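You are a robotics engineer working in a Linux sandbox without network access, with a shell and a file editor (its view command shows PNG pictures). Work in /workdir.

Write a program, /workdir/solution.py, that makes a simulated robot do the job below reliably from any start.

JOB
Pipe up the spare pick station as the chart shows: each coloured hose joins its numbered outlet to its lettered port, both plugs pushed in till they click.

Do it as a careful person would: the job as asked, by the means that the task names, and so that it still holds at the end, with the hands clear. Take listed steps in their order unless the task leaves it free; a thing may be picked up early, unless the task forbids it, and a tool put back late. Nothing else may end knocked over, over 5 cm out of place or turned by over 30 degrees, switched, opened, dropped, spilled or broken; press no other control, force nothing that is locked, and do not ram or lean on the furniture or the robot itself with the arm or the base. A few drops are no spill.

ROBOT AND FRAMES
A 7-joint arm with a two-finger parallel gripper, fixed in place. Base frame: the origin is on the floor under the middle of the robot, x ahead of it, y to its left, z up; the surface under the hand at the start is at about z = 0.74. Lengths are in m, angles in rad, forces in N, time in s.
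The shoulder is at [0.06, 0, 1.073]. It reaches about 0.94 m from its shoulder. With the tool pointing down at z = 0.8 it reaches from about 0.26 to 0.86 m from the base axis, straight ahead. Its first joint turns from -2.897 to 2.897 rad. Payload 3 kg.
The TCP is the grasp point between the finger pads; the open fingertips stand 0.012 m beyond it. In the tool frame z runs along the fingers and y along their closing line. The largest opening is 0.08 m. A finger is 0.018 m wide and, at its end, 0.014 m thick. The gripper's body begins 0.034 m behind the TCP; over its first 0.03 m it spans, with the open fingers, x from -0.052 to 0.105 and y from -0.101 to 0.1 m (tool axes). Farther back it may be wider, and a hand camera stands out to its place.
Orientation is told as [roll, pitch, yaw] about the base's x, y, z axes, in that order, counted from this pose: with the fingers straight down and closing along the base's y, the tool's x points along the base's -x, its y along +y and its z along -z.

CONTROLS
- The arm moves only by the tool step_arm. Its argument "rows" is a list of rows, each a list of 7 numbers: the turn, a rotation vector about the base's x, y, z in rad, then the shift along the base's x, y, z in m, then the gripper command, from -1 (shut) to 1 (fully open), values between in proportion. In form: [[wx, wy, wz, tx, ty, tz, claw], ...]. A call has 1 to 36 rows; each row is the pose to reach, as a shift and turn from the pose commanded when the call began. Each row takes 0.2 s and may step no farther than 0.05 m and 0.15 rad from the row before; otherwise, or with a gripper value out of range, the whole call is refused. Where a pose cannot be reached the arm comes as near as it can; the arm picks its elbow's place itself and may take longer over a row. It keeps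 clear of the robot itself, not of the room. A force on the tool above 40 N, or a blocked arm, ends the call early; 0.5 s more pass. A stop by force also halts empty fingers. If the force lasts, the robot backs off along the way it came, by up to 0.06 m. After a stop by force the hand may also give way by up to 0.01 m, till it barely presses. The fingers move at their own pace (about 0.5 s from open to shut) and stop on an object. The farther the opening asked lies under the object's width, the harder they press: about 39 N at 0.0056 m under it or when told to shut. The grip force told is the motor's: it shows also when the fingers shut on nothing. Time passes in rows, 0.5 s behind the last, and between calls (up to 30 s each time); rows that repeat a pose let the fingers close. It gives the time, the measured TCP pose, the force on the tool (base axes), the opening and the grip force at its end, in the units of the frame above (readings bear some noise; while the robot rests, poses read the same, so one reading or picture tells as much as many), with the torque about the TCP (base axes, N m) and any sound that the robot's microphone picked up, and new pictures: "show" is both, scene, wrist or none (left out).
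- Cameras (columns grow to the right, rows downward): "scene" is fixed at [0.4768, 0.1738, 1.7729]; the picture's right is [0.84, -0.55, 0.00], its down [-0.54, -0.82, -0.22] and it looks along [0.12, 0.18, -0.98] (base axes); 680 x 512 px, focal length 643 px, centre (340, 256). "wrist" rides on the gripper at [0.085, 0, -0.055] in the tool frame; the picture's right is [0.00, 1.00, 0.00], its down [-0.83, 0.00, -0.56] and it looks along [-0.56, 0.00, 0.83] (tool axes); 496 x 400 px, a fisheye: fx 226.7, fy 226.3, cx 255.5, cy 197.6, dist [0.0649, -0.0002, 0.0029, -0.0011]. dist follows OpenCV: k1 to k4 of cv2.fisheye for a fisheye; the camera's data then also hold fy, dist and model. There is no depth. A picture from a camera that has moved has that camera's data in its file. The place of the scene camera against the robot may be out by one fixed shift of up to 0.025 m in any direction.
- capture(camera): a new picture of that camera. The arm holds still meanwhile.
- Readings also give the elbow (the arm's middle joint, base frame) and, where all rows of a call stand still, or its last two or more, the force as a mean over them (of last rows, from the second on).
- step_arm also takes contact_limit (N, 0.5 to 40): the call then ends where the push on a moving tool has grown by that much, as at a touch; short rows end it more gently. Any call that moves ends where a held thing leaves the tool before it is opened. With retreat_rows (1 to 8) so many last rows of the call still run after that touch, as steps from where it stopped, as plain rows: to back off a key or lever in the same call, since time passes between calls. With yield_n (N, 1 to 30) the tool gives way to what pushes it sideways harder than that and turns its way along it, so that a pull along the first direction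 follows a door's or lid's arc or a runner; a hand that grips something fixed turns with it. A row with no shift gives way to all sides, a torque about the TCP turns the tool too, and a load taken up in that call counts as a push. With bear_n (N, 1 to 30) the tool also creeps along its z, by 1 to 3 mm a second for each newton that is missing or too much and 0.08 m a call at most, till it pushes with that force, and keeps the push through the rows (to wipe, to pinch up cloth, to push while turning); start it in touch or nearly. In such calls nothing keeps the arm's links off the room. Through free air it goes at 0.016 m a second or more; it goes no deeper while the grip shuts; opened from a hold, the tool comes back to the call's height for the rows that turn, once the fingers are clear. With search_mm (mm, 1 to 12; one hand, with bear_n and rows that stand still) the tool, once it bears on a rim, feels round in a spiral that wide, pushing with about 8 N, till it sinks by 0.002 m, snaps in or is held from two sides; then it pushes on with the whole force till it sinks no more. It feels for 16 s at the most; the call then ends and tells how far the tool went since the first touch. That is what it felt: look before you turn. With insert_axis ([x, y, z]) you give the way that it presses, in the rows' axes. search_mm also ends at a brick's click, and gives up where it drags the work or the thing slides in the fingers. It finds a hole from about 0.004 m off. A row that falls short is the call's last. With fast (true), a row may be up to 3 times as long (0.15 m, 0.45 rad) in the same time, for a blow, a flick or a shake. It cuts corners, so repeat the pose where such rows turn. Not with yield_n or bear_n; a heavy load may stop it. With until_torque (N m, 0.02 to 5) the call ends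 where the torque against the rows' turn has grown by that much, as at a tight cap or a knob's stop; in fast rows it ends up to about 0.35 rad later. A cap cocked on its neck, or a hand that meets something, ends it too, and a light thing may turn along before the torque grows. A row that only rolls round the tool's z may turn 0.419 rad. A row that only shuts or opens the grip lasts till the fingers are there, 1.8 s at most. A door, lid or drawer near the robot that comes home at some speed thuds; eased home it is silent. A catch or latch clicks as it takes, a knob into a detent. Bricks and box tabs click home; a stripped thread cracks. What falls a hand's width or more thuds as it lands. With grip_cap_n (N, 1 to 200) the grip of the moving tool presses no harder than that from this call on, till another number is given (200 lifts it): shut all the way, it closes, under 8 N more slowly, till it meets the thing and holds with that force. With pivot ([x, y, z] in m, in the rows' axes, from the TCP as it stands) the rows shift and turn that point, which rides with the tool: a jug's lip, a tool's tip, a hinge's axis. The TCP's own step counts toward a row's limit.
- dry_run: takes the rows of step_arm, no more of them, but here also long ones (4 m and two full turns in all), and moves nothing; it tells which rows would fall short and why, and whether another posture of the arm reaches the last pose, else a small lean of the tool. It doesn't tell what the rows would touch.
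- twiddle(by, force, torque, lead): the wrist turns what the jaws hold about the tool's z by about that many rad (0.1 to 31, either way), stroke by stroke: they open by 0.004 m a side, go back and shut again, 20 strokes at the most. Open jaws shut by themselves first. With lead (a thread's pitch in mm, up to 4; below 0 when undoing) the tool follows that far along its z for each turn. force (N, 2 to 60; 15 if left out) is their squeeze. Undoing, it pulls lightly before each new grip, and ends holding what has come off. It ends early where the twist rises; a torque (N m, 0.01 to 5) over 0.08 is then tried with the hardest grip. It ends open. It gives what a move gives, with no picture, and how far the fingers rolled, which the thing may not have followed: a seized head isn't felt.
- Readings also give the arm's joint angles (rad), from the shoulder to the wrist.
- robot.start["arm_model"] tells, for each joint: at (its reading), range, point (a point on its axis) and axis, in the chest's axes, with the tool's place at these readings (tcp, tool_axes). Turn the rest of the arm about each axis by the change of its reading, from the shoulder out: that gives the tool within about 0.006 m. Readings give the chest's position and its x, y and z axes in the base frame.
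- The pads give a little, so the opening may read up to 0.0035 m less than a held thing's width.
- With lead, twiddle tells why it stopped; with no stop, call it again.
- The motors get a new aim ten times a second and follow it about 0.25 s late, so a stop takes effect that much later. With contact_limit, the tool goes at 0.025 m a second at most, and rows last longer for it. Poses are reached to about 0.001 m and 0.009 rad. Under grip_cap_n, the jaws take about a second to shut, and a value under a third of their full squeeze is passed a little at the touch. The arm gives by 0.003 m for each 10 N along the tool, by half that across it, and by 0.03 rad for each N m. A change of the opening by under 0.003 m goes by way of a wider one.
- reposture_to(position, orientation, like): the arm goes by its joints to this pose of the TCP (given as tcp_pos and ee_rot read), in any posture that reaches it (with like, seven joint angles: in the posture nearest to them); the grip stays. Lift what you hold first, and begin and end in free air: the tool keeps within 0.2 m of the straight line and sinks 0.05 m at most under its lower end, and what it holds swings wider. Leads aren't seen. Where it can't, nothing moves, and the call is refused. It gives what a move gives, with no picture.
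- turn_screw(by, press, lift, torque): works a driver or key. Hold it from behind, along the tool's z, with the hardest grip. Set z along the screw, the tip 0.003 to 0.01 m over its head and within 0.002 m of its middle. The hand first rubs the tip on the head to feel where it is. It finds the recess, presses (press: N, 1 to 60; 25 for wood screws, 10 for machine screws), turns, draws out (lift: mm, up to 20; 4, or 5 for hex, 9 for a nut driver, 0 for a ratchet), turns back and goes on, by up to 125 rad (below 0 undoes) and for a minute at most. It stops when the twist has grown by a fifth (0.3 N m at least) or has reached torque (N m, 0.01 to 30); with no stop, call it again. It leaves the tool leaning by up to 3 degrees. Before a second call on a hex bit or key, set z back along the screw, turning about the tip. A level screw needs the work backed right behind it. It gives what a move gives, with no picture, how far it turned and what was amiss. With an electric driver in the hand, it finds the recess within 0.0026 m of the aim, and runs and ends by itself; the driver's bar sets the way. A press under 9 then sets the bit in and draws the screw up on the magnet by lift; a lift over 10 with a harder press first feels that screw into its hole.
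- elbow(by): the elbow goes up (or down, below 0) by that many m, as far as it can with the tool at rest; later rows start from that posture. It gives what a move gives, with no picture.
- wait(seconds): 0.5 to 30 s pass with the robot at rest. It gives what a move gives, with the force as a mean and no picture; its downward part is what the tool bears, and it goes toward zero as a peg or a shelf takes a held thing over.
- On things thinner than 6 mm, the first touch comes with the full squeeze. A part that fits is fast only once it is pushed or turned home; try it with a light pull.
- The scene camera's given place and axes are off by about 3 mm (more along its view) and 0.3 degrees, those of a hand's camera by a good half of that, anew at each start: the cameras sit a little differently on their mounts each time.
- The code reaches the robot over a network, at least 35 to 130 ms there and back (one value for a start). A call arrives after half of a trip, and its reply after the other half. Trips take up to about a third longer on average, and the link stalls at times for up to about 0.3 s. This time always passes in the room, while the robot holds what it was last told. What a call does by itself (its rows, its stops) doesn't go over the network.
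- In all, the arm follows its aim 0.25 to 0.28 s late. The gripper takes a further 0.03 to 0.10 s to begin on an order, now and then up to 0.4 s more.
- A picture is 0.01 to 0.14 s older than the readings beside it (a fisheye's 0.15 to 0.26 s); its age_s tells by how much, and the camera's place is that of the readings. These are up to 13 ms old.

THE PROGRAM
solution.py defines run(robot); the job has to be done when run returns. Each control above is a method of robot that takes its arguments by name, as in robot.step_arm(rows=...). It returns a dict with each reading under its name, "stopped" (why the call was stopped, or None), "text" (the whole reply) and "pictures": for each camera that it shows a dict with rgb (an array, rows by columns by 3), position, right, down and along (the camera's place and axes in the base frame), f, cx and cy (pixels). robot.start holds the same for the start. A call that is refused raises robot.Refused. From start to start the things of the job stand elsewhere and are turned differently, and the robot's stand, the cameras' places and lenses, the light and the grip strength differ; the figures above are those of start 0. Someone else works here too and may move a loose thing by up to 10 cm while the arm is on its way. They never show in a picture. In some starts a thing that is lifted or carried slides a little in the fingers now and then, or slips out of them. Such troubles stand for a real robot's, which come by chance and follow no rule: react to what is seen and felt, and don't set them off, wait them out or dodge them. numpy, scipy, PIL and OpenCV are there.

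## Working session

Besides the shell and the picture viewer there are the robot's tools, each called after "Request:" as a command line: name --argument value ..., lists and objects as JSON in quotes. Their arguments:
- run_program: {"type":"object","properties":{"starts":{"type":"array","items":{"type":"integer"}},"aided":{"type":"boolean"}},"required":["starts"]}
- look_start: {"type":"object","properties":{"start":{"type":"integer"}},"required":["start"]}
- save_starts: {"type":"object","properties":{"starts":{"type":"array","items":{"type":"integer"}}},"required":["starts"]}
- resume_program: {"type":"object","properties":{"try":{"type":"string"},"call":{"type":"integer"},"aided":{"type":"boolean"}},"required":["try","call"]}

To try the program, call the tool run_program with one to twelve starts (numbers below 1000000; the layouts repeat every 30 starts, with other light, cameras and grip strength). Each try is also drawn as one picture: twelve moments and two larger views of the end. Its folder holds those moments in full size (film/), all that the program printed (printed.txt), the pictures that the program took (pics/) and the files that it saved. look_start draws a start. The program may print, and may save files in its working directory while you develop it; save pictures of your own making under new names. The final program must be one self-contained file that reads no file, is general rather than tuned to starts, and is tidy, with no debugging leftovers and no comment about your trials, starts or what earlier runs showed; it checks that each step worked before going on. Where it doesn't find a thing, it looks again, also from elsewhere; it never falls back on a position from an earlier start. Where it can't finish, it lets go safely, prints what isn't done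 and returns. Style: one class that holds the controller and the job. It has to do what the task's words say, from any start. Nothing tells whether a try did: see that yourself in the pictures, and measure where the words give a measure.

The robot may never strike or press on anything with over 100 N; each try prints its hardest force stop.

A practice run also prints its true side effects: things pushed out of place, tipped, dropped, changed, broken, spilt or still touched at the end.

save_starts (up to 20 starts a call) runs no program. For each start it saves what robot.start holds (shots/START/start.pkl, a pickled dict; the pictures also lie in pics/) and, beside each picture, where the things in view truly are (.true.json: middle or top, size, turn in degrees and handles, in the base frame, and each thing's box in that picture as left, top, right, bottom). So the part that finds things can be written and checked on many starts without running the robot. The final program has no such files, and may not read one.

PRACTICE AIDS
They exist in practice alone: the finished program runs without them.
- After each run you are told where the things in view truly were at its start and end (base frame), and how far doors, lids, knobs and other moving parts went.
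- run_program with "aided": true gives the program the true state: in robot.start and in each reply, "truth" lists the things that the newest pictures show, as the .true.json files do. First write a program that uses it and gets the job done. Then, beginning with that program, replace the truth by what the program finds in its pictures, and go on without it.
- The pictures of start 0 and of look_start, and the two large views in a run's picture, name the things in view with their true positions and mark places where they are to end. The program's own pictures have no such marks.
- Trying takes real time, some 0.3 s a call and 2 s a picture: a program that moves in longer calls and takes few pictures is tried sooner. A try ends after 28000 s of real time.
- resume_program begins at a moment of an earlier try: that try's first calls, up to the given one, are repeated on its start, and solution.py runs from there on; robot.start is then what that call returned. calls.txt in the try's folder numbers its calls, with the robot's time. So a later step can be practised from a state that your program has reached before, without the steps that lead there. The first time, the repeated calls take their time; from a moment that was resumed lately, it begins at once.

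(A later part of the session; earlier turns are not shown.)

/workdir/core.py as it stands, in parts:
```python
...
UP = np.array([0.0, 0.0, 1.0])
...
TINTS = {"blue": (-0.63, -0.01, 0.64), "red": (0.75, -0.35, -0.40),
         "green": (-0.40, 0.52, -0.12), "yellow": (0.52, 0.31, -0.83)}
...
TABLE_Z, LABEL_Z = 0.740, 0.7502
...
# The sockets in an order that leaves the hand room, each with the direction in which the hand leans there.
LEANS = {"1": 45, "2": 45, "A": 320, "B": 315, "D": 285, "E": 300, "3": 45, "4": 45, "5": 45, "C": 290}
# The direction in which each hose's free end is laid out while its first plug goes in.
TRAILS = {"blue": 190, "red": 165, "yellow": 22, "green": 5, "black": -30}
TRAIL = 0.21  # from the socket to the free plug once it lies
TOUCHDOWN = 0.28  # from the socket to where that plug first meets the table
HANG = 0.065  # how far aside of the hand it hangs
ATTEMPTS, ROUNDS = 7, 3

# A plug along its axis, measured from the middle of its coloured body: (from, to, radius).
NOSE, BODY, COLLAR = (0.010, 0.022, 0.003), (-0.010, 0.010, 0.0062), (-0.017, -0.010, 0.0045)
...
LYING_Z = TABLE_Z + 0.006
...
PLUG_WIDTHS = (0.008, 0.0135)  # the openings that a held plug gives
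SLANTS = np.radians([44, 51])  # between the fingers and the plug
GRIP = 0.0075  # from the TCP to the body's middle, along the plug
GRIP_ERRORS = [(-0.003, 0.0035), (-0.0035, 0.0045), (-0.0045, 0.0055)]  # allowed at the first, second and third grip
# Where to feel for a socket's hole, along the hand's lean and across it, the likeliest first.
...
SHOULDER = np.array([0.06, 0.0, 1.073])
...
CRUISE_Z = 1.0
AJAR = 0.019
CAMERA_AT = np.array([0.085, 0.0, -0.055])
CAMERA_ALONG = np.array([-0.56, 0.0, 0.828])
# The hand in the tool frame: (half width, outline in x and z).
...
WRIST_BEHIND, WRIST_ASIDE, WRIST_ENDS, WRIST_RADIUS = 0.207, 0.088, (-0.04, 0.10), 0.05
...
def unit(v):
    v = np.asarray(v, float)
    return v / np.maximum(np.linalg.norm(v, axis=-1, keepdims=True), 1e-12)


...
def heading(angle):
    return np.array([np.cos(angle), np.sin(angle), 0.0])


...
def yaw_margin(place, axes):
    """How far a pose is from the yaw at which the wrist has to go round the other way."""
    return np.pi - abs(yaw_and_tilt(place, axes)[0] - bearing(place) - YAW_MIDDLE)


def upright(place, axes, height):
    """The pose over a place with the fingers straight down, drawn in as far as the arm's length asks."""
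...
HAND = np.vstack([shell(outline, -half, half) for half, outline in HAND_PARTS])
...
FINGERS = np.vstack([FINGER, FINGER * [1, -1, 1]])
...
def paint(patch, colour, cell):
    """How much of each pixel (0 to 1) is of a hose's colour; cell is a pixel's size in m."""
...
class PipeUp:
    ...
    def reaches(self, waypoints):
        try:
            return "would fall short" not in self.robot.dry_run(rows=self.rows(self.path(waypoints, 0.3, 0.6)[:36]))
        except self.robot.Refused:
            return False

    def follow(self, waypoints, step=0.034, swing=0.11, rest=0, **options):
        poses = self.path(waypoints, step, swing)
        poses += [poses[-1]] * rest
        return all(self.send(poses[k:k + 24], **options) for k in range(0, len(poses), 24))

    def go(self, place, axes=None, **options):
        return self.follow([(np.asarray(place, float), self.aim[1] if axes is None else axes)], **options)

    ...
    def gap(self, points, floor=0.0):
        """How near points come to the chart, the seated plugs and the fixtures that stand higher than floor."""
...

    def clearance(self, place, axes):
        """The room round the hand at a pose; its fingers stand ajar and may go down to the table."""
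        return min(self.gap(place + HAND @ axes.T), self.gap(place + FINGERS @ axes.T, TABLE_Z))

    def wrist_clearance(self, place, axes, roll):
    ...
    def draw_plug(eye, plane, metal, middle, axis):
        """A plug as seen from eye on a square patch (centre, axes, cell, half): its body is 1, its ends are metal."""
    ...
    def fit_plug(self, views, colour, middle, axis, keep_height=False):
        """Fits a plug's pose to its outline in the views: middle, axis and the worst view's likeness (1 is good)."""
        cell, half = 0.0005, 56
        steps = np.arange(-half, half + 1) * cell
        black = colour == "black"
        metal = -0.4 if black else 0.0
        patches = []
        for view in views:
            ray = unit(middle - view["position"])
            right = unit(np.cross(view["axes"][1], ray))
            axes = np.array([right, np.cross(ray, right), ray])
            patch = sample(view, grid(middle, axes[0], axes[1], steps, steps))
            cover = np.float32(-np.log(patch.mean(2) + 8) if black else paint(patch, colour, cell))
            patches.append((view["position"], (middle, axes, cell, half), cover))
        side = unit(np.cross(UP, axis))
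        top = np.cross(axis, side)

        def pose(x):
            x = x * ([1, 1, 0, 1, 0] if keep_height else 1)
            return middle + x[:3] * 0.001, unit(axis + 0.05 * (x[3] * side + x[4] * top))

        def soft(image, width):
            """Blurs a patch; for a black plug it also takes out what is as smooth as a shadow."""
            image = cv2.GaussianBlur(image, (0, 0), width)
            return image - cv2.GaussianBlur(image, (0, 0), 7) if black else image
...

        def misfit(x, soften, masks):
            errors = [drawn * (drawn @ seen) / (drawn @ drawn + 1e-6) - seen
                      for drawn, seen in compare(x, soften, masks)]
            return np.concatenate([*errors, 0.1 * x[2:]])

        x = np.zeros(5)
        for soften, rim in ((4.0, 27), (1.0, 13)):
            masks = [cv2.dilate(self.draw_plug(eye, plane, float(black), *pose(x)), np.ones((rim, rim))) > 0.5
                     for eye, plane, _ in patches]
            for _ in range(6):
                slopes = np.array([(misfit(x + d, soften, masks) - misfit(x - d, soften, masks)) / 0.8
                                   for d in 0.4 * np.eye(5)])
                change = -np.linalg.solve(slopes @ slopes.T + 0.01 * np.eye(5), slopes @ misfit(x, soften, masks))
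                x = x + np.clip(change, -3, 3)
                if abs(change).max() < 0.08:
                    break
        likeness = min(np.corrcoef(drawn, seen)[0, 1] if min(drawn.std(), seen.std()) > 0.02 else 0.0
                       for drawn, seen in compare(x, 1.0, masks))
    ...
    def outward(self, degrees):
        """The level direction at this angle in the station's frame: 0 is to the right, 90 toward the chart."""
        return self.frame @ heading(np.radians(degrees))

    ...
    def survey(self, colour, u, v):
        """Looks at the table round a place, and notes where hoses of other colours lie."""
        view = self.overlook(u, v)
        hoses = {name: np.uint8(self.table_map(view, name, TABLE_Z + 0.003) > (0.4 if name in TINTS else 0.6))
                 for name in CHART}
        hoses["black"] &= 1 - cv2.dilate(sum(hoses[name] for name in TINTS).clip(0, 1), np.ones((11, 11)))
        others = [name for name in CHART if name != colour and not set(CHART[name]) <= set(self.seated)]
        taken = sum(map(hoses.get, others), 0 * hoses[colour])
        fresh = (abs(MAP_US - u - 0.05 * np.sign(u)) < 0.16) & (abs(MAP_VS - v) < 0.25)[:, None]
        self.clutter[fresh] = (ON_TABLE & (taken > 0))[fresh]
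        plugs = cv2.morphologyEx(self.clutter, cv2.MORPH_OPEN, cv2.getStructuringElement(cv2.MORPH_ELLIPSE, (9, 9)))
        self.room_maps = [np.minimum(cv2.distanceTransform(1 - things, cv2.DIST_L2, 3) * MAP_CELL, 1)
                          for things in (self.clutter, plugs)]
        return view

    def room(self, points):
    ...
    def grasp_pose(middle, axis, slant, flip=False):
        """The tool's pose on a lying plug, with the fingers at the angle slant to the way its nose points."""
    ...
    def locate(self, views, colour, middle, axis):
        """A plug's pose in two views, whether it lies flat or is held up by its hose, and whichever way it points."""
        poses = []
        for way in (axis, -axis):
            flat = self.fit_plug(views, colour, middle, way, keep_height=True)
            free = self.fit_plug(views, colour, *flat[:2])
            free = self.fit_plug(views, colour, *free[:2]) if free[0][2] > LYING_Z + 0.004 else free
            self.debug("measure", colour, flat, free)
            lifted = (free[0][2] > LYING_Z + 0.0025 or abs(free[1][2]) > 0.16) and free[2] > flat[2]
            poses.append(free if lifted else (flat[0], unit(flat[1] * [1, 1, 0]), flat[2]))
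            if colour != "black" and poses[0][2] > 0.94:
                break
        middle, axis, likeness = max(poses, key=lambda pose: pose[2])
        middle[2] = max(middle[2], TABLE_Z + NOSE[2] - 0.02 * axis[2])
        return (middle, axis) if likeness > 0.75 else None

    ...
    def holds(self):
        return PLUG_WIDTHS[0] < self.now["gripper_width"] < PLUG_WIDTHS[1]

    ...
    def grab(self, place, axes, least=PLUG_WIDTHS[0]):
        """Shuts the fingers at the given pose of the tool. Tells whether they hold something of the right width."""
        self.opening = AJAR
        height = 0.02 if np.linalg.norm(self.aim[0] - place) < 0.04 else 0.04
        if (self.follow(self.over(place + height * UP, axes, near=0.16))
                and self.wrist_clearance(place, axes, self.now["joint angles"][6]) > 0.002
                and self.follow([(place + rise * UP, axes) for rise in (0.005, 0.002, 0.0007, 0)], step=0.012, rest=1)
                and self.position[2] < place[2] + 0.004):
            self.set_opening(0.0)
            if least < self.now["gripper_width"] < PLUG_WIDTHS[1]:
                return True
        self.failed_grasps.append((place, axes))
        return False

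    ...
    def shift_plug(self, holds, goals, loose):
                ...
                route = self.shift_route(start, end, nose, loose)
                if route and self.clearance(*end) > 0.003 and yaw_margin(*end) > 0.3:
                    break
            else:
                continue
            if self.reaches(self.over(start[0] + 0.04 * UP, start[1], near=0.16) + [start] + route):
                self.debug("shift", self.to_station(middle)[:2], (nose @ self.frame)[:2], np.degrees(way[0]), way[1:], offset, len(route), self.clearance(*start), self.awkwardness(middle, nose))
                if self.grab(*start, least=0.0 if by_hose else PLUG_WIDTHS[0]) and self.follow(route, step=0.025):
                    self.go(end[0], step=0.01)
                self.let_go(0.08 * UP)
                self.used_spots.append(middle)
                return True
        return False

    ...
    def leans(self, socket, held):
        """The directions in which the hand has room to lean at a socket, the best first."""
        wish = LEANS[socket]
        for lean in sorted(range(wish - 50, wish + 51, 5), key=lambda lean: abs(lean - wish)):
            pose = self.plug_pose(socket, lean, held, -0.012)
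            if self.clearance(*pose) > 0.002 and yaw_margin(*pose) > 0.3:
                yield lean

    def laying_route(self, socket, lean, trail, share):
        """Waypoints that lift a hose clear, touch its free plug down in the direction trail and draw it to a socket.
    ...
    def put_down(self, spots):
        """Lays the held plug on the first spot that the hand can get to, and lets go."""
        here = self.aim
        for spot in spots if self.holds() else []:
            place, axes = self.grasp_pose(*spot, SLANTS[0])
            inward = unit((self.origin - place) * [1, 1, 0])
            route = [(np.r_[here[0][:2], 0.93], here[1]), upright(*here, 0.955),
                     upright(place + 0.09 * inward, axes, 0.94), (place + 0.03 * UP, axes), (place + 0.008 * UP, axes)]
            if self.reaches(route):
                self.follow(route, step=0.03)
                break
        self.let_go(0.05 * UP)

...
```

```bash
cd /workdir; cat dev.py; cat sol_dev.py; cat build.py; cat t_ln.py; cat t_loc3.py
```

```text
import sys,pickle,time,numpy as np,traceback
np.set_printoptions(precision=3,suppress=True,linewidth=220)
import core
from core import *
def fmt(x):
    if isinstance(x,(float,np.floating)): return '%.4f'%x
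    if isinstance(x,(list,tuple)): return '('+' '.join(map(fmt,x))+')'
    return str(x)
class Dev(PipeUp):
    def __init__(s,robot):
        s.log=[]; s.f=open('dev.txt','w'); s.g=open('calls_dev.txt','w'); s.tag=''; s.T=[]; s.keys=set(robot.start)|{'mean force','truth'}; super().__init__(robot)
    def note(s,*a): print('%6.1f'%s.now['time_s'],*map(fmt,a),file=s.f,flush=True)
    def debug(s,*a):
        if a[0]=='measure':
            out=[]
            for m,ax,lk in a[2:]:
                t=s.near(a[1],m)
                e=None if t is None else ((m+0.0025*ax-t['centre'])@np.c_[unit(ax*[1,1,0]),np.cross(UP,unit(ax*[1,1,0])),UP]*1000).round(1)
                out+=['| err',e,'yaw %.1f'%((np.degrees(np.arctan2(ax[1],ax[0]))-t['yaw'])%180-90) if t else '','z %.4f pitch %.1f lk %.2f'%(m[2],np.degrees(np.arcsin(ax[2])),lk)]
            s.note('measure',a[1],*out); return
        if a[0]=='press':
            s.pr=getattr(s,'pr',[])+['%.0f/%.1f%s%s'%(a[1]*1000,a[2]*1000,a[3].round().astype(int),a[4] or '')]; return
        if getattr(s,'pr',None): pr=s.pr; s.pr=[]; s.note('press',*pr)
        if a[0]=='gauge':
            m=s.position+s.axes@s.held[0]; t=s.near(a[1],m)
            if t:
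                ax=s.axes@s.held[1]; e=(t['centre']-m-0.0025*ax)@np.c_[ax,s.axes[:,1],np.cross(ax,s.axes[:,1])]*1000
                a=(*a,'true shift',e.round(1),'w',s.now['gripper_width'],'tilt',t.get('tilt'))
        s.note(*a)
    def near(s,col,m):
        T=[t for t in s.T if t['name']==col+' hose plug']
        return min(T,key=lambda t:np.linalg.norm(t['centre']-m)) if T else None
    def send(s,poses,**o):
        r=super().send(poses,**o); n=s.now
        err=np.linalg.norm(s.position-poses[-1][0]); ang=np.linalg.norm(turn_between(poses[-1][1],s.axes))
        print('%6.1f'%n['time_s'],len(poses),s.to_station(s.position) if s.origin is not None else '','F',n.get('mean force',n['ft_force']),'w',n['gripper_width'],'q',np.round(n['joint angles'],2),o,file=s.g,flush=True)
        if n['stopped']: s.note('   STOP',n['stopped'][:110])
        elif not r or ang>0.03: s.note('   SHORT',err,ang,np.round(n['joint angles'],2),''); print(n['text'],file=s.g)
        if 'heard' in n: s.note('   HEARD',n['heard'])
        s.extra(n)
        return r
    def extra(s,n):
        new=set(n)-s.keys
        if new: s.keys|=new; s.note('   KEY',[(k,str(n[k])[:60]) for k in new if k not in ('heard','joints allow a turn about the tool\'s z of')])
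    def reaches(s,w):
        try: r=s.robot.dry_run(rows=s.rows(s.path(w,0.3,0.6)[:36]))
        except s.robot.Refused as e: s.note('REFUSED',str(e)[:100]); return False
        if 'would fall short' in r: s.note('   dry',len(s.path(w,0.3,0.6)),r['would fall short'][:110])
        return 'would fall short' not in r
    def look(s,camera='wrist',tag=None):
        r=s.robot.capture(camera=camera); s.T=r.get('truth') or []
        v=s.view_of(r['pictures'][camera])
        s.log.append({**v,'rgb':v['rgb'].clip(0,255).astype(np.uint8),'cam':camera,'tag':'%s %.0f'%(tag or sys._getframe(1).f_code.co_name,s.now['time_s']),'t':s.now['time_s'],'truth':s.T,'held':s.held,'origin':s.origin,'frame':s.frame,'seated':dict(s.seated)}); return v
    def st(s,t=''):
        o=s.now; s.note(t,o['tcp_pos'],'err',(s.position-s.aim[0])*1000,turn_between(s.aim[1],s.axes).round(3),'F',o.get('mean force',o['ft_force']),'w',o['gripper_width'],o['grasp_force'],'q',np.round(o['joint angles'],2))
    def save(s): pickle.dump(s.log,open('log.pkl','wb'))
    def work(s):
        s.note('station',s.origin,s.mount_error); super().work(); s.note('seated',''.join(s.seated))
import sys; sys.path.insert(0,'/workdir')
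from dev import Dev
import traceback
def run(robot):
    a=Dev(robot)
    try: a.run(); a.look('scene')
    except Exception: a.note(traceback.format_exc()[-600:])
    finally: a.save()
s=open('core.py').read()
s=s.replace("""
    def debug(self, *values):
        pass
""","")
s=''.join(l for l in s.splitlines(True) if not l.strip().startswith('self.debug('))
assert 'debug' not in s
compile(s,'s','exec'); open('final.py','w').write(s)
print(len(s.splitlines()),'lines;',sum(len(l)>120 for l in s.splitlines()),'long')
import pickle,glob,numpy as np,core
from core import *
class R: pass
L=pickle.load(open('runs/034_start46/log.pkl','rb'))
r=R(); r.start=pickle.load(open('shots/0/start.pkl','rb')); a=PipeUp(r); a.origin,a.frame=L[-1]['origin'],L[-1]['frame']
a.chart=(a.to_base([0,.24,.74]),a.frame)
order=list(LEANS)
for s in 'AB34C':
  a.seated=dict.fromkeys(order[:order.index(s)],'x')
  for sl in SLANTS:
    for ge in (-.003,0,.003):
        m,ax=LYING_Z*UP,heading(0); p,R_=a.grasp_pose(m,ax,sl); held=(R_.T@(m+ge*ax-p),R_.T@ax)
        o=[]
        for lean in range(LEANS[s]-30,LEANS[s]+21,10):
            P,A=a.plug_pose(s,lean,held,-.012)
            o.append('%d:%.0f/%.0f'%(lean,1000*a.gap(P+HAND@A.T),1000*a.gap(P+FINGERS@A.T,TABLE_Z)))
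        if s=='C' or ge<0: print(s,round(np.degrees(sl)),ge,*o)
for st in (46,50,54,59,33):
  L=pickle.load(open('runs/034_start%d/log.pkl'%st,'rb'))
  print(st,[(p['tag'],np.round(p['held'][0]*1000,1)[[0,2]].tolist(),round(np.degrees(np.arctan2(p['held'][1][0],p['held'][1][2])))) for p in L if p['held'] is not None and '5' in p['seated']][-4:])
from core import *
import core,pickle,glob,sys,time
np.set_printoptions(precision=1,suppress=True,linewidth=200)
a=PipeUp.__new__(PipeUp); a.debug=lambda *v: None
rng=np.random.default_rng(0); E=[]
for run,col,p,q,t in pickle.load(open('loc_cases.pkl','rb')):
    if not eval(sys.argv[1]): continue
    a.origin,a.frame=p['origin'],p['frame']; V=[{**x,'rgb':np.float32(x['rgb'])} for x in (p,q)]
    ax=heading(np.radians(t['yaw']+90)); ax*=np.sign(ax@p['tool'][1][:,0])
    m=np.r_[t['centre'][:2]+rng.normal(0,.002,2),LYING_Z]
    r=a.locate(V,col,m,turn(rng.normal(0,.1)*UP)@ax)
    if r is None: print(run,col,t['tilt'],None); continue
    e=(r[0]+.0025*r[1]-t['centre'])@np.c_[ax,np.cross(UP,ax),UP]*1000
    pitch=np.degrees(np.arcsin(r[1][2])); yaw=np.degrees(np.arctan2(np.cross(ax,r[1])[2],ax@r[1]))
    E.append([*e,pitch-(t['tilt']-90),yaw])
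    if len(sys.argv)>2: print(run[1:3],run[-2:],col[:3],'true %d z %.1f'%(t['tilt']-90,(t['centre'][2]-.74)*1000),'fit %.0f z %.1f'%(pitch,(r[0][2]-.74)*1000),e,'yaw %.0f'%yaw)
E=np.array(E); print(len(E),'mean',E.mean(0),'sd',E.std(0),'max',abs(E).max(0))
```

```bash
cd /workdir && python3 t_ln.py; cat rep.sh brief.sh seg.sh land.py
```

```text
A 44 -0.003 290:31/2 300:27/2 310:24/3 320:24/3 330:24/2 340:10/2
A 51 -0.003 290:25/1 300:22/1 310:19/2 320:16/2 330:15/1 340:10/1
B 44 -0.003 285:36/2 295:31/2 305:30/3 315:30/3 325:28/3 335:19/2
B 51 -0.003 285:25/1 295:25/1 305:25/2 315:20/2 325:15/2 335:15/1
3 44 -0.003 15:-0/2 25:-0/2 35:7/3 45:23/3 55:24/3 65:25/2
3 51 -0.003 15:-4/1 25:-5/1 35:4/2 45:19/2 55:19/2 65:13/1
4 44 -0.003 15:10/2 25:23/2 35:25/3 45:26/3 55:28/3 65:32/2
4 51 -0.003 15:9/1 25:17/1 35:17/2 45:20/2 55:24/2 65:13/1
C 44 -0.003 260:14/1 270:23/1 280:14/1 290:2/2 300:-2/2 310:-2/3
C 44 0 260:16/3 270:25/3 280:16/3 290:3/4 300:0/4 310:-2/5
C 44 0.003 260:18/6 270:28/6 280:18/6 290:5/6 300:1/7 310:0/7
C 51 -0.003 260:14/0 270:19/1 280:13/0 290:1/1 300:-5/1 310:-4/2
C 51 0 260:16/2 270:22/3 280:15/2 290:1/2 300:-5/3 310:-4/4
C 51 0.003 260:18/5 270:25/5 280:17/5 290:3/5 300:-2/5 310:-1/6
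46 [('gauge 950', [-1.5, 10.8], 51), ('gauge 979', [-1.6, 11.5], 51), ('gauge 989', [-1.7, 11.5], 51)]
50 [('gauge 677', [-2.2, 11.3], 51), ('gauge 684', [-0.7, 11.4], 51), ('gauge 706', [-2.2, 13.0], 51), ('gauge 716', [-3.1, 12.2], 51)]
54 [('gauge 693', [-1.1, 11.7], 51), ('gauge 720', [-1.1, 12.2], 51), ('gauge 730', [-1.8, 11.7], 51)]
59 [('gauge 830', [-1.8, 12.2], 44), ('gauge 904', [-1.3, 11.6], 51), ('gauge 932', [-0.8, 11.2], 51), ('gauge 942', [-0.7, 11.2], 51)]
33 [('gauge 1387', [-0.6, 10.9], 51), ('gauge 1412', [-0.4, 10.1], 51), ('gauge 1421', [-0.5, 10.0], 51)]
#!/bin/bash
# rep.sh RUN [width] [from-pattern]
for d in /workdir/runs/$1*; do echo "== $d"; grep -v "it sank and\|HEARD snap" $d/dev.txt | sed 's/(1 is at the shoulder)//; s/; another posture.*//; s/  */ /g; s/\([0-9]\.[0-9][0-9][0-9]\)[0-9]/\1/g; s/| err.*| err/err/; s/ 0\./ ./g; s/\[0\./[./g; s/-0\./-./g' | awk -v p="${3:-.}" '$0~p{f=1} f' | cut -c1-${2:-150}; done
#!/bin/bash
./rep.sh $1 ${2:-140} "${3:-.}" | grep -v "^ *[0-9.]* \(pull\|flat\|lean\|gauge\|insert\|shove\)\|()$\|press.*snap$" | grep -v "measure.*lk \(.9\|1\.\)" | sed 's/^ *\([0-9]*\)\.[0-9]* /\1 /' | awk '$2=="dry"{n++;next} {if(n)printf "(dry x%d) ",n; n=0; print}' | head -${4:-70}
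#!/bin/bash
# seg.sh RUN "colour socket" [lines] [width]
./rep.sh $1 ${4:-140} "===== $2" | grep -v "^ *[0-9.]* \(pull\|lean\|insert\|elbow\|unplug\|ways ([0-9]\)\|plugs.*()$\|press.*snap$\|^==" | sed 's/^ *\([0-9]*\)\.[0-9]* /\1 /; s/true shift//; s/measure [a-z]* /m /' | awk '$2=="dry"{n++;next} {if(n)printf "(dry x%d) ",n; n=0; print}' | head -${3:-30}
import pickle,glob,sys,re,numpy as np
from core import SOCKETS
np.set_printoptions(precision=3,suppress=True,linewidth=200)
pairs=[a.split(':') for a in sys.argv[2:]]
for d in sorted(glob.glob('runs/%s*'%sys.argv[1])):
  L=pickle.load(open(d+'/log.pkl','rb')); dev=open(d+'/dev.txt').read(); o=[]
  for col,first in pairs:
    if '===== %s %s'%(col,first) not in dev: continue
    part=dev[dev.index('===== %s %s'%(col,first)):]; ln=re.search(r'lean (\S+ \S+)',part)
    for p in L:
        if first in p['seated'] and p['cam']=='wrist':
            T=[((t['centre']-p['origin'])@p['frame'],t) for t in p['truth'] if t['name']==col+' hose plug']
            T=[x for x in T if x[0][2]<.79]
            if T:
                r=T[0][0]-SOCKETS[first]
                o.append('%s %-7s r%.2f a%4.0f y%4.0f t%2d |'%(first,ln[1].replace('0.5000','.5'),np.hypot(*r[:2]),np.degrees(np.arctan2(r[1],r[0])),(T[0][1]['yaw']+135+90)%180-90,T[0][1]['tilt'])); break
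  print(d[5:8],d.split('start')[1],L[-1]['origin'][:2].round(2),*o)
```

```bash
cd /workdir && for d in runs/034_start* runs/032_start*; do echo -n "$d: "; awk '/===== black C/{f=1} f' $d/dev.txt | grep -E " lean |insert|shove |SHORT|STOP" | sed 's/^ *[0-9.]* //; s/ \(-\)\?0\.00[0-9]* \(-\)\?0\.00[0-9]*//' | cut -c1-22 | tr '\n' ';' | cut -c1-200; echo; done; python3 land.py 034 black:5 green:E yellow:D
```

```text
runs/034_start33: lean 270 0;insert C in;

runs/034_start38: lean 290 0;insert C in;

runs/034_start46:    SHORT [ 1.04  1.04 ;   SHORT [ 1.04  1.04 ;lean 270 0;insert C in;

runs/034_start48: lean 285 0;insert C in;

runs/034_start49: lean 275 0;insert C in;

runs/034_start50: lean 290 0;insert C in;

runs/034_start53: lean 45 1;insert 5 in;lean 290 0;insert C in;

runs/034_start54: lean 270 0;insert C in;   SHORT 0.0465 1.0128;   SHORT 0.0946 0.7850;

runs/034_start55: lean 45 1;insert 5 in;lean 290 0;insert C rim;insert C rim;insert C in;

runs/034_start57: lean 270 0;insert C in;

runs/034_start58: lean 285 0;insert C in;

runs/034_start59: lean 45 0;insert 5 in;lean 285 0;insert C in;

runs/032_start31: lean 30 0;insert 5 in;   SHORT 0.0281 0.0034;lean 285 0;insert C rim;insert C rim;insert C off;lean 285 0;insert C in;

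runs/032_start35: lean 285 0;insert C in;

runs/032_start36: lean 290 0;insert C in;

runs/032_start37: lean 290 0;insert C in;

runs/032_start39: lean 285 0;insert C in;

runs/032_start43: lean 285 0;insert C in;

034 33 [0.51 0.33] 5 45 0    r0.11 a  71 y -71 t74 | E 300 1   r0.10 a  -4 y -60 t90 | D 295 1   r0.20 a  27 y   8 t74 |
034 38 [0.48 0.15] 5 45 0    r0.18 a -40 y  -7 t83 | E 300 1   r0.16 a  19 y -21 t90 | D 285 1   r0.20 a  26 y   7 t74 |
034 46 [0.44 0.19] 5 45 1    r0.18 a -42 y -14 t88 | E 300 1   r0.13 a  21 y -60 t81 | D 285 1   r0.21 a  25 y  11 t75 |
034 48 [0.41 0.29] 5 45 1    r0.17 a -59 y -11 t52 | E 300 1   r0.12 a  41 y -89 t73 | D 285 1   r0.19 a  25 y -13 t90 |
034 49 [0.44 0.19] 5 45 1    r0.20 a -45 y -14 t81 | E 300 1   r0.15 a   8 y -30 t90 | D 285 1   r0.20 a  22 y  -1 t75 |
034 50 [0.51 0.19] 5 45 0    r0.16 a -29 y  13 t87 | E 300 1   r0.12 a -39 y -58 t74 | D 285 1   r0.19 a  26 y -10 t89 |
034 53 [0.44 0.26] 5 45 1    r0.17 a -56 y  -3 t62 | E 300 1   r0.12 a -39 y -69 t76 | D 285 1   r0.20 a  25 y  -6 t90 |
034 54 [0.4  0.22] 5 45 1    r0.18 a -38 y  -3 t88 | E 300 1   r0.16 a  10 y -23 t90 | D 285 1   r0.20 a  23 y  -8 t86 |
034 55 [0.44 0.33] 5 45 1    r0.19 a -73 y -39 t50 | E 300 1   r0.14 a  27 y -37 t86 | D 285 1   r0.19 a  24 y -15 t89 |
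034 57 [0.51 0.33] 5 45 0    r0.13 a  39 y  77 t87 | E 300 1   r0.16 a  26 y -43 t83 | D 285 1   r0.20 a  23 y -10 t88 |
034 58 [0.48 0.29] 5 45 0    r0.20 a -91 y -57 t45 | E 300 1   r0.16 a  22 y -11 t90 | D 285 1   r0.20 a  23 y   6 t73 |
034 59 [0.51 0.33] 5 45 0    r0.11 a  26 y -77 t78 | E 300 1   r0.11 a -11 y -50 t89 | D 285 1   r0.20 a  28 y   8 t74 |
```

```bash
cd /workdir && cat > t_lay.py <<'E'
import pickle,glob,numpy as np,core,sys
from core import *
class R: pass
r=R(); r.start=pickle.load(open('shots/0/start.pkl','rb')); a=PipeUp(r)
def stretch(p,ax):
    f=p-WRIST_BEHIND*ax[:,2]; d=SHOULDER-f; along=d@ax[:,2]; rad=np.linalg.norm(d-along*ax[:,2])
    return np.hypot(along,rad-0.088)
m,ax=LYING_Z*UP,heading(0); p,R_=a.grasp_pose(m,ax,SLANTS[0]); a.held=(R_.T@(m-p),R_.T@ax)
for d in sorted(glob.glob('runs/034_start*')):
    L=pickle.load(open(d+'/log.pkl','rb')); a.origin,a.frame=L[-1]['origin'],L[-1]['frame']; a.seated={'1':1}
    o=[]
    for t in (-10,-30,-45):
        for share in (1,.5):
            rt=a.laying_route('5',45,a.outward(t),share)
            o.append('%d/%.1f:%.0f'%(t,share,1000*stretch(*rt[2])))
    print(d[-2:],a.origin[:2].round(2),*o,'stage %.0f'%(1000*stretch(*rt[-1])))
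E
python3 t_lay.py; for s in 33 38 50 57 58 59; do awk '/===== black 5/{f=1} f' runs/034_start$s/dev.txt | grep -m3 "dry\|lean" | cut -c1-150; done
```

```text
33 [0.51 0.33] -10/1.0:824 -10/0.5:807 -30/1.0:722 -30/0.5:702 -45/1.0:640 -45/0.5:618 stage 694
38 [0.48 0.15] -10/1.0:780 -10/0.5:769 -30/1.0:684 -30/0.5:672 -45/1.0:604 -45/0.5:593 stage 610
46 [0.44 0.19] -10/1.0:744 -10/0.5:733 -30/1.0:645 -30/0.5:634 -45/1.0:566 -45/0.5:553 stage 582
48 [0.41 0.29] -10/1.0:717 -10/0.5:699 -30/1.0:614 -30/0.5:597 -45/1.0:533 -45/0.5:515 stage 582
49 [0.44 0.19] -10/1.0:744 -10/0.5:733 -30/1.0:645 -30/0.5:634 -45/1.0:566 -45/0.5:553 stage 582
50 [0.51 0.19] -10/1.0:813 -10/0.5:802 -30/1.0:713 -30/0.5:702 -45/1.0:633 -45/0.5:620 stage 651
53 [0.44 0.26] -10/1.0:747 -10/0.5:733 -30/1.0:645 -30/0.5:631 -45/1.0:564 -45/0.5:548 stage 603
54 [0.4  0.22] -10/1.0:709 -10/0.5:698 -30/1.0:609 -30/0.5:597 -45/1.0:530 -45/0.5:515 stage 557
55 [0.44 0.33] -10/1.0:752 -10/0.5:736 -30/1.0:652 -30/0.5:631 -45/1.0:572 -45/0.5:548 stage 629
57 [0.51 0.33] -10/1.0:823 -10/0.5:806 -30/1.0:721 -30/0.5:702 -45/1.0:639 -45/0.5:618 stage 694
58 [0.48 0.29] -10/1.0:785 -10/0.5:768 -30/1.0:682 -30/0.5:666 -45/1.0:600 -45/0.5:583 stage 648
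59 [0.51 0.33] -10/1.0:822 -10/0.5:805 -30/1.0:720 -30/0.5:700 -45/1.0:638 -45/0.5:616 stage 693
1224.1    dry 11 row 8, 9 (row 8: the arm is stretched; short by 0.07 m and 0.576 rad; another posture of the arm reaches the l
1224.1    dry 10 row 7 (row 7: the arm is stretched; short by 0.062 m and 0.227 rad; another posture of the arm reaches the las
1224.1 lean 45 0
 765.8    dry 11 row 8, 9 (row 8: the arm is stretched; short by 0.042 m and 0.314 rad; another posture of the arm reaches the 
 765.8    dry 10 row 7 (row 7: the arm is stretched; short by 0.04 m and 0.122 rad; another posture of the arm reaches the last
 765.8 lean 45 0
 579.5    dry 11 row 8, 9 (row 8: the arm is stretched; short by 0.086 m and 0.75 rad; another posture of the arm reaches the l
 579.5    dry 10 row 7, 8 (row 7: the arm is stretched; short by 0.096 m and 0.384 rad; another posture of the arm reaches the 
 579.5 lean 45 0
 731.2    dry 10 row 7, 8 (row 7: the arm is stretched; short by 0.073 m and 0.524 rad; another posture of the arm reaches the 
 731.2    dry 9 row 6 (row 6: the arm is stretched; short by 0.066 m and 0.227 rad; another posture of the arm reaches the las
 731.2 lean 45 0
 711.1    dry 11 row 8, 9 (row 8: the arm is stretched; short by 0.038 m and 0.297 rad; another posture of the arm reaches the 
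 711.1    dry 10 row 7 (row 7: the arm is stretched; short by 0.024 m and 0.07 rad; another posture of the arm reaches the last
 711.1 lean 45 0
 675.3    dry 11 row 8, 9 (row 8: the arm is stretched; short by 0.074 m and 0.559 rad; another posture of the arm reaches the 
 675.3    dry 10 row 7 (row 7: the arm is stretched; short by 0.066 m and 0.227 rad; another posture of the arm reaches the las
 675.3 lean 45 0
```

```bash
cd /workdir && cat > seq.py <<'E'
import sys,glob,re
for d in sorted(sum((glob.glob('runs/%s_start*'%r) for r in sys.argv[1:]),[])):
    o=''; t=0
    try: lines=open(d+'/dev.txt').read().splitlines()
    except Exception: continue
    un=False
    for l in lines:
        w=l.split()
        if len(w)<2: continue
        try: t=float(w[0])
        except: continue
        k=w[1]
        if k=='=====': o+=' '+w[3]+':'
        elif k=='way': o+='P'
        elif k=='shift': o+='s' if float(re.findall(r'\) (-?[0-9.]+) \d+ ',l)[-1] if re.findall(r'\) (-?[0-9.]+) \d+ ',l) else 0)>-0.017 else 'h'
        elif k=='insert': o+={'in':'i','rim':'r','off':'o'}[w[-1]]
        elif k=='unplug':
            if not o.endswith('U'): o+='U'
        elif k=='shove':
            if not o.endswith('v'): o+='v'
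        elif k=='STOP': o+='!'
        elif k=='SHORT': o+='~'
        elif k=='seat': o+='?'
    o=re.sub(r' \w:Pi(?= |$)','',o)
    print(d[5:8],d.split('start')[1],'%4.0f'%t,o,'' if len(lines[-1].split()[-1])==10 else lines[-1][:60])
E
python3 seq.py 032 034
```

```text
032 31  951  1:sPi 2:Pi~ A:~Pi E:sPrrroPi 3:Pi~ 4:Pi~ 5:Pi~ C:Ui~ C:PrrossPi??????????  951.0 seat C (0.4036 0.3353 0.3187)
032 35  674  E:sPi C:sPi??????????  673.6 seat C (0.6067 0.1905 0.1308)
032 36  889  E:sPi 3:Urri 3:PPsPi C:Pi??????????  888.7 seat C (0.5757 0.2220 0.9015)
032 37  919  1:sPrri 2:~Pi D:sPi E:sPi 3:sPi 4:PPi 5:sPi C:ssPi??????????  919.3 seat C (0.6013 0.3511 0.6628)
032 39  651  1:sPi C:Pi??????????  650.6 seat C (0.6115 0.2602 0.9593)
032 43  712  2:Prri 4:PosPrri~ 5:Pi~ C:Pi??????????  711.6 seat C (0.3803 0.3441 0.7422)
034 33 1440  1:sPi A:Prriv B:ssPi D:sPi 3:sPoUi 3:sssssPrrrro~~ProUi 3:Prri C:ssPPi 
034 38  905  1:sPi A:PrrroPrri B:Pri D:sPi E:sPrri 3:PPi C:sPi 
034 46 1007  1:sPi A:PUi A:Ui D:sPi 5:sPi C:sP~~Pi 
034 48  766  1:sPi 2:sPi A:Prrrrrri 3:Prri 
034 49  791  A:PrrrrivshPi B:sPi D:sPi 
034 50  734  1:sPi 2:~Pi E:sPi C:sPPPi 
034 53  790  1:sPi C:Ui 
034 54  749  A:Prri~ B:~Pi D:sPi E:sPi 5:sPi C:sPPi~~  748.6    SHORT 0.0946 0.7850 [ 1.7  -1.12 -1.28  2.65  2.4 
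034 55  840  1:sPi 3:hPi C:Ui C:Prri 
034 57  924  1:sPi D:sPi 3:Ui 3:sPi C:sPi 
034 58  826  1:sPi B:Prrrriv 3:PsPs!PsPi 
034 59  962  1:sPi 2:Prri A:sPiv D:sPi 3:sPi 4:Prri C:Ui C:sPPi 
```

```bash
cd /workdir && grep -h "leant" runs/03[1-4]*/dev.txt runs/03[1-4]*/calls_dev.txt | cut -c1-260 | head; ./seg.sh 034_start46 "black C" 22 170; grep -h " lean " runs/034*/dev.txt | awk '{print $3,$4}' | sort | uniq -c | sort -rn | head -20
```

```text
 647.7    KEY ((the forearm leant on something, up to 5 N ))
 650.2    KEY ((the forearm leant on something, up to 4 N ))
 620.9    KEY ((the forearm leant on something, up to 5 N ))
 622.3    KEY ((stops so far 1) (the forearm leant on something, up to 47 N ) (stopped in row 4 the arm was blocked (forearm on something outside); the comm))
 623.3    KEY ((the forearm leant on something, up to 23 N ))
 428.6    KEY ((the forearm leant on something, up to 7 N ))
 430.0    KEY ((the forearm leant on something, up to 6 N ))
 437.4    KEY ((the forearm leant on something, up to 4 N ))
 471.8    KEY ((the forearm leant on something, up to 19 N ))
 473.2    KEY ((the forearm leant on something, up to 17 N ))
912 ===== black C
920 plugs black .240 .030 (([ .212 -.068] [ .97 -.242]))
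925 m err [ .9 .3 -1.3] yaw 2.8 z .744 pitch -2.3 lk .90
925 m err [ 3.2 -.4 -1.3] yaw 7.0 z .744 pitch -.8 lk .72
925 ways ()
925 shift [ .28 -.015] [ .951 -.309] 90.000 (False 0) 0 3 .023 .203
938 plugs black .240 .030 (([ .248 -.022] [.995 .099]))
943 m err [ 1.2 -.7 .2] yaw -1.2 z .746 pitch 2.3 lk .88
943 m err [2.8 .8 .1] yaw 3.2 z .746 pitch -4.1 lk .68
943 way 51.000 .000 .007 .106
949 flat True -.000 [-.07 .13 2.55]
950 gauge black .000 .666  [ .4 -.5 .9] w .010 tilt 91
958 SHORT .002 .007 [ 1.04 1.04 -.94 2.18 -.45 .05 -1.25] 
958 KEY ((the forearm leant on something, up to 13 N ))
959 SHORT .001 .000 [ 1.04 1.04 -.94 2.18 -.45 .05 -1.25] 
959 KEY ((the forearm leant on something, up to 12 N ))
968 plugs black .240 .030 (([.249 .007] [.942 .335]))
973 m err [ .1 .4 -.6] yaw 86.0 z .748 pitch -20.1 lk .94
973 m err [ 3.5 -.2 . ] yaw 85.8 z .747 pitch 10.0 lk .78
973 way 51.000 .000 .040 .060
978 flat False -.000 [-.03 -.31 .14]
979 gauge black -.000 .883  [.3 .3 1. ] w .010 tilt 73
     38 45 0
     29 45 1
     15 300 1
     14 320 0
     12 315 0
     11 285 1
      4 290 0
      4 270 0
      3 285 0
      1 45 0.5000
      1 295 1
      1 275 0
```

```bash
cd /workdir && python3 - <<'E'
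s=open('core.py').read()
def rep(a,b):
    global s
    assert s.count(a)==1,(s.count(a),a)
    s=s.replace(a,b)
rep('''"5": 45, "C": 290}''','''"5": 45, "C": 285}''')
rep('''"green": 5, "black": -30}''','''"green": 5, "black": -32}''')
rep('''HANG = 0.065  # how far aside of the hand it hangs
''','''HANG = 0.065  # how far aside of the hand it hangs
SPREAD = 100  # the least angle between the hand's lean and the hanging hose at which they keep clear of each other
''')
rep('''SLANTS = np.radians([44, 51])  # between the fingers and the plug
''','''SLANTS = np.radians([44, 51])  # between the fingers and the plug
STEEP = np.radians(64)  # between the fingers and the table where a plug is put down
''')
rep('''    def clearance(self, place, axes):
        """The room round the hand at a pose; its fingers stand ajar and may go down to the table."""
        return min(self.gap(place + HAND @ axes.T), self.gap(place + FINGERS @ axes.T, TABLE_Z))
''','''    def clearance(self, place, axes, slack=0.0):
        """The room round the hand at a pose; its fingers stand ajar, may go down to the table and need slack less."""
        return min(self.gap(place + HAND @ axes.T), self.gap(place + FINGERS @ axes.T, TABLE_Z) + slack)
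''')
rep('''            if self.clearance(*pose) > 0.002 and yaw_margin(*pose) > 0.3:
                yield lean''','''            if self.clearance(*pose, slack=0.004) > 0.002 and yaw_margin(*pose) > 0.3:
                yield lean''')
# occlusion
rep('''        patches = []
        for view in views:
            ray = unit''','''        patches, unhidden = [], []
        for view in views:
            ray = unit''')
rep('''            patches.append((view["position"], (middle, axes, cell, half), cover))
''','''            patches.append((view["position"], (middle, axes, cell, half), cover))
            others = np.max([paint(patch, name, cell) for name in TINTS if name != colour], axis=0)
            unhidden.append(cv2.dilate(np.uint8(others > 0.4), np.ones((7, 7))) == 0)
''')
rep('''            masks = [cv2.dilate(self.draw_plug(eye, plane, float(black), *pose(x)), np.ones((rim, rim))) > 0.5
                     for eye, plane, _ in patches]
''','''            outlines = [self.draw_plug(eye, plane, float(black), *pose(x)) for eye, plane, _ in patches]
            masks = unhidden & (np.array([cv2.dilate(outline, np.ones((rim, rim))) for outline in outlines]) > 0.5)
            if masks.sum((1, 2)).min() < 600:
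                return middle, axis, 0.0
''')
rep('''        plugs = cv2.morphologyEx(self.clutter, cv2.MORPH_OPEN, cv2.getStructuringElement(cv2.MORPH_ELLIPSE, (9, 9)))
''','''        plugs = cv2.morphologyEx(self.clutter, cv2.MORPH_OPEN, cv2.getStructuringElement(cv2.MORPH_ELLIPSE, (9, 9)))
        for body in cv2.findContours(plugs, cv2.RETR_EXTERNAL, cv2.CHAIN_APPROX_NONE)[0]:
            along, centre = cv2.fitLine(body, cv2.DIST_L2, 0, 0.01, 0.01).reshape(2, 2)
            cv2.polylines(plugs, [np.int32(centre + np.outer([-19, 19], along))], False, 1, 5)
''')
rep('''        """A plug's pose in two views, whether it lies flat or is held up by its hose, and whichever way it points."""
        poses = []
        for way in (axis, -axis):
            flat = self.fit_plug(views, colour, middle, way, keep_height=True)
            free = self.fit_plug(views, colour, *flat[:2])
            free = self.fit_plug(views, colour, *free[:2]) if free[0][2] > LYING_Z + 0.004 else free
''','''        """A plug's pose in two views, lying flat or held up by its hose. A black one is tried either way round."""
        poses = []
        for way in (axis, -axis) if colour == "black" else (axis,):
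            flat = self.fit_plug(views, colour, middle, way, keep_height=True)
            free = self.fit_plug(views, colour, *flat[:2])
            if free[0][2] > LYING_Z + 0.004 or free[1][2] > 0.3:
                free = self.fit_plug(views, colour, free[0], -free[1] if free[1][2] > 0.3 else free[1])
''')
rep('''            if colour != "black" and poses[0][2] > 0.94:
                break
''','')
rep('''if likeness > 0.75 else None''','''if likeness > 0.66 else None''')
rep('''        height = 0.02 if np.linalg.norm(self.aim[0] - place) < 0.04 else 0.04
''','''        height = 0.02 if np.linalg.norm(self.aim[0] - place) < 0.04 else 0.04
        descent = [(place + rise * UP, axes) for rise in (0.005, 0.002, 0.0007, 0)]
''')
rep('''                and self.follow([(place + rise * UP, axes) for rise in (0.005, 0.002, 0.0007, 0)], step=0.012, rest=1)
''','''                and self.follow(descent, step=0.012, rest=1, contact_limit=TOUCH)
''')
rep('''                    self.go(end[0], step=0.01)
''','''                    self.go(end[0], step=0.01, contact_limit=TOUCH)
''')
rep('''AJAR = 0.019
''','''AJAR = 0.019
TOUCH = 12  # N, at which the hand stops on its way down to the table
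''')
rep('''        for spot in spots if self.holds() else []:
            place, axes = self.grasp_pose(*spot, SLANTS[0])
            inward = unit((self.origin - place) * [1, 1, 0])
            route = [(np.r_[here[0][:2], 0.93], here[1]), upright(*here, 0.955),
                     upright(place + 0.09 * inward, axes, 0.94), (place + 0.03 * UP, axes), (place + 0.008 * UP, axes)]
            if self.reaches(route):
                self.follow(route, step=0.03)
                break
''','''        for middle, axis in spots if self.holds() else []:
            axes = self.grasp_pose(middle, axis, STEEP)[1]
            place = middle + NOSE[1] * axis + 0.002 * UP - axes @ (self.held[0] + NOSE[1] * self.held[1])
            inward = unit((self.origin - place) * [1, 1, 0])
            route = [(np.r_[here[0][:2], 0.93], here[1]), upright(*here, 0.955),
                     upright(place + 0.09 * inward, axes, 0.94), (place + 0.025 * UP, axes)]
            if self.reaches(route):
                if self.follow(route, step=0.03):
                    self.go(place, step=0.012, contact_limit=TOUCH)
                break
''')
open('core.py','w').write(s)
E
python3 build.py; python3 t_loc3.py True 2>&1 | tail -8; cp core.py core_new.py; cp core_v8.py core.py; python3 t_loc3.py True | tail -8; cp core_new.py core.py
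```

```text
1224 lines; 0 long
031_start31 black 77 None
302 mean [ 1.2 -0.1  0.  -0.  -1.9] sd [ 0.6  0.5  0.4  2.  17.1] max [  2.6   1.5   2.5  18.2 176.2]
031_start31 black 77 None
031_start43 black 74 None
031_start44 black 55 None
300 mean [ 1.2 -0.1  0.   0.4 -2.4] sd [ 0.6  0.5  0.4  6.2 18. ] max [  3.2   3.3   2.6  78.3 179.8]
```

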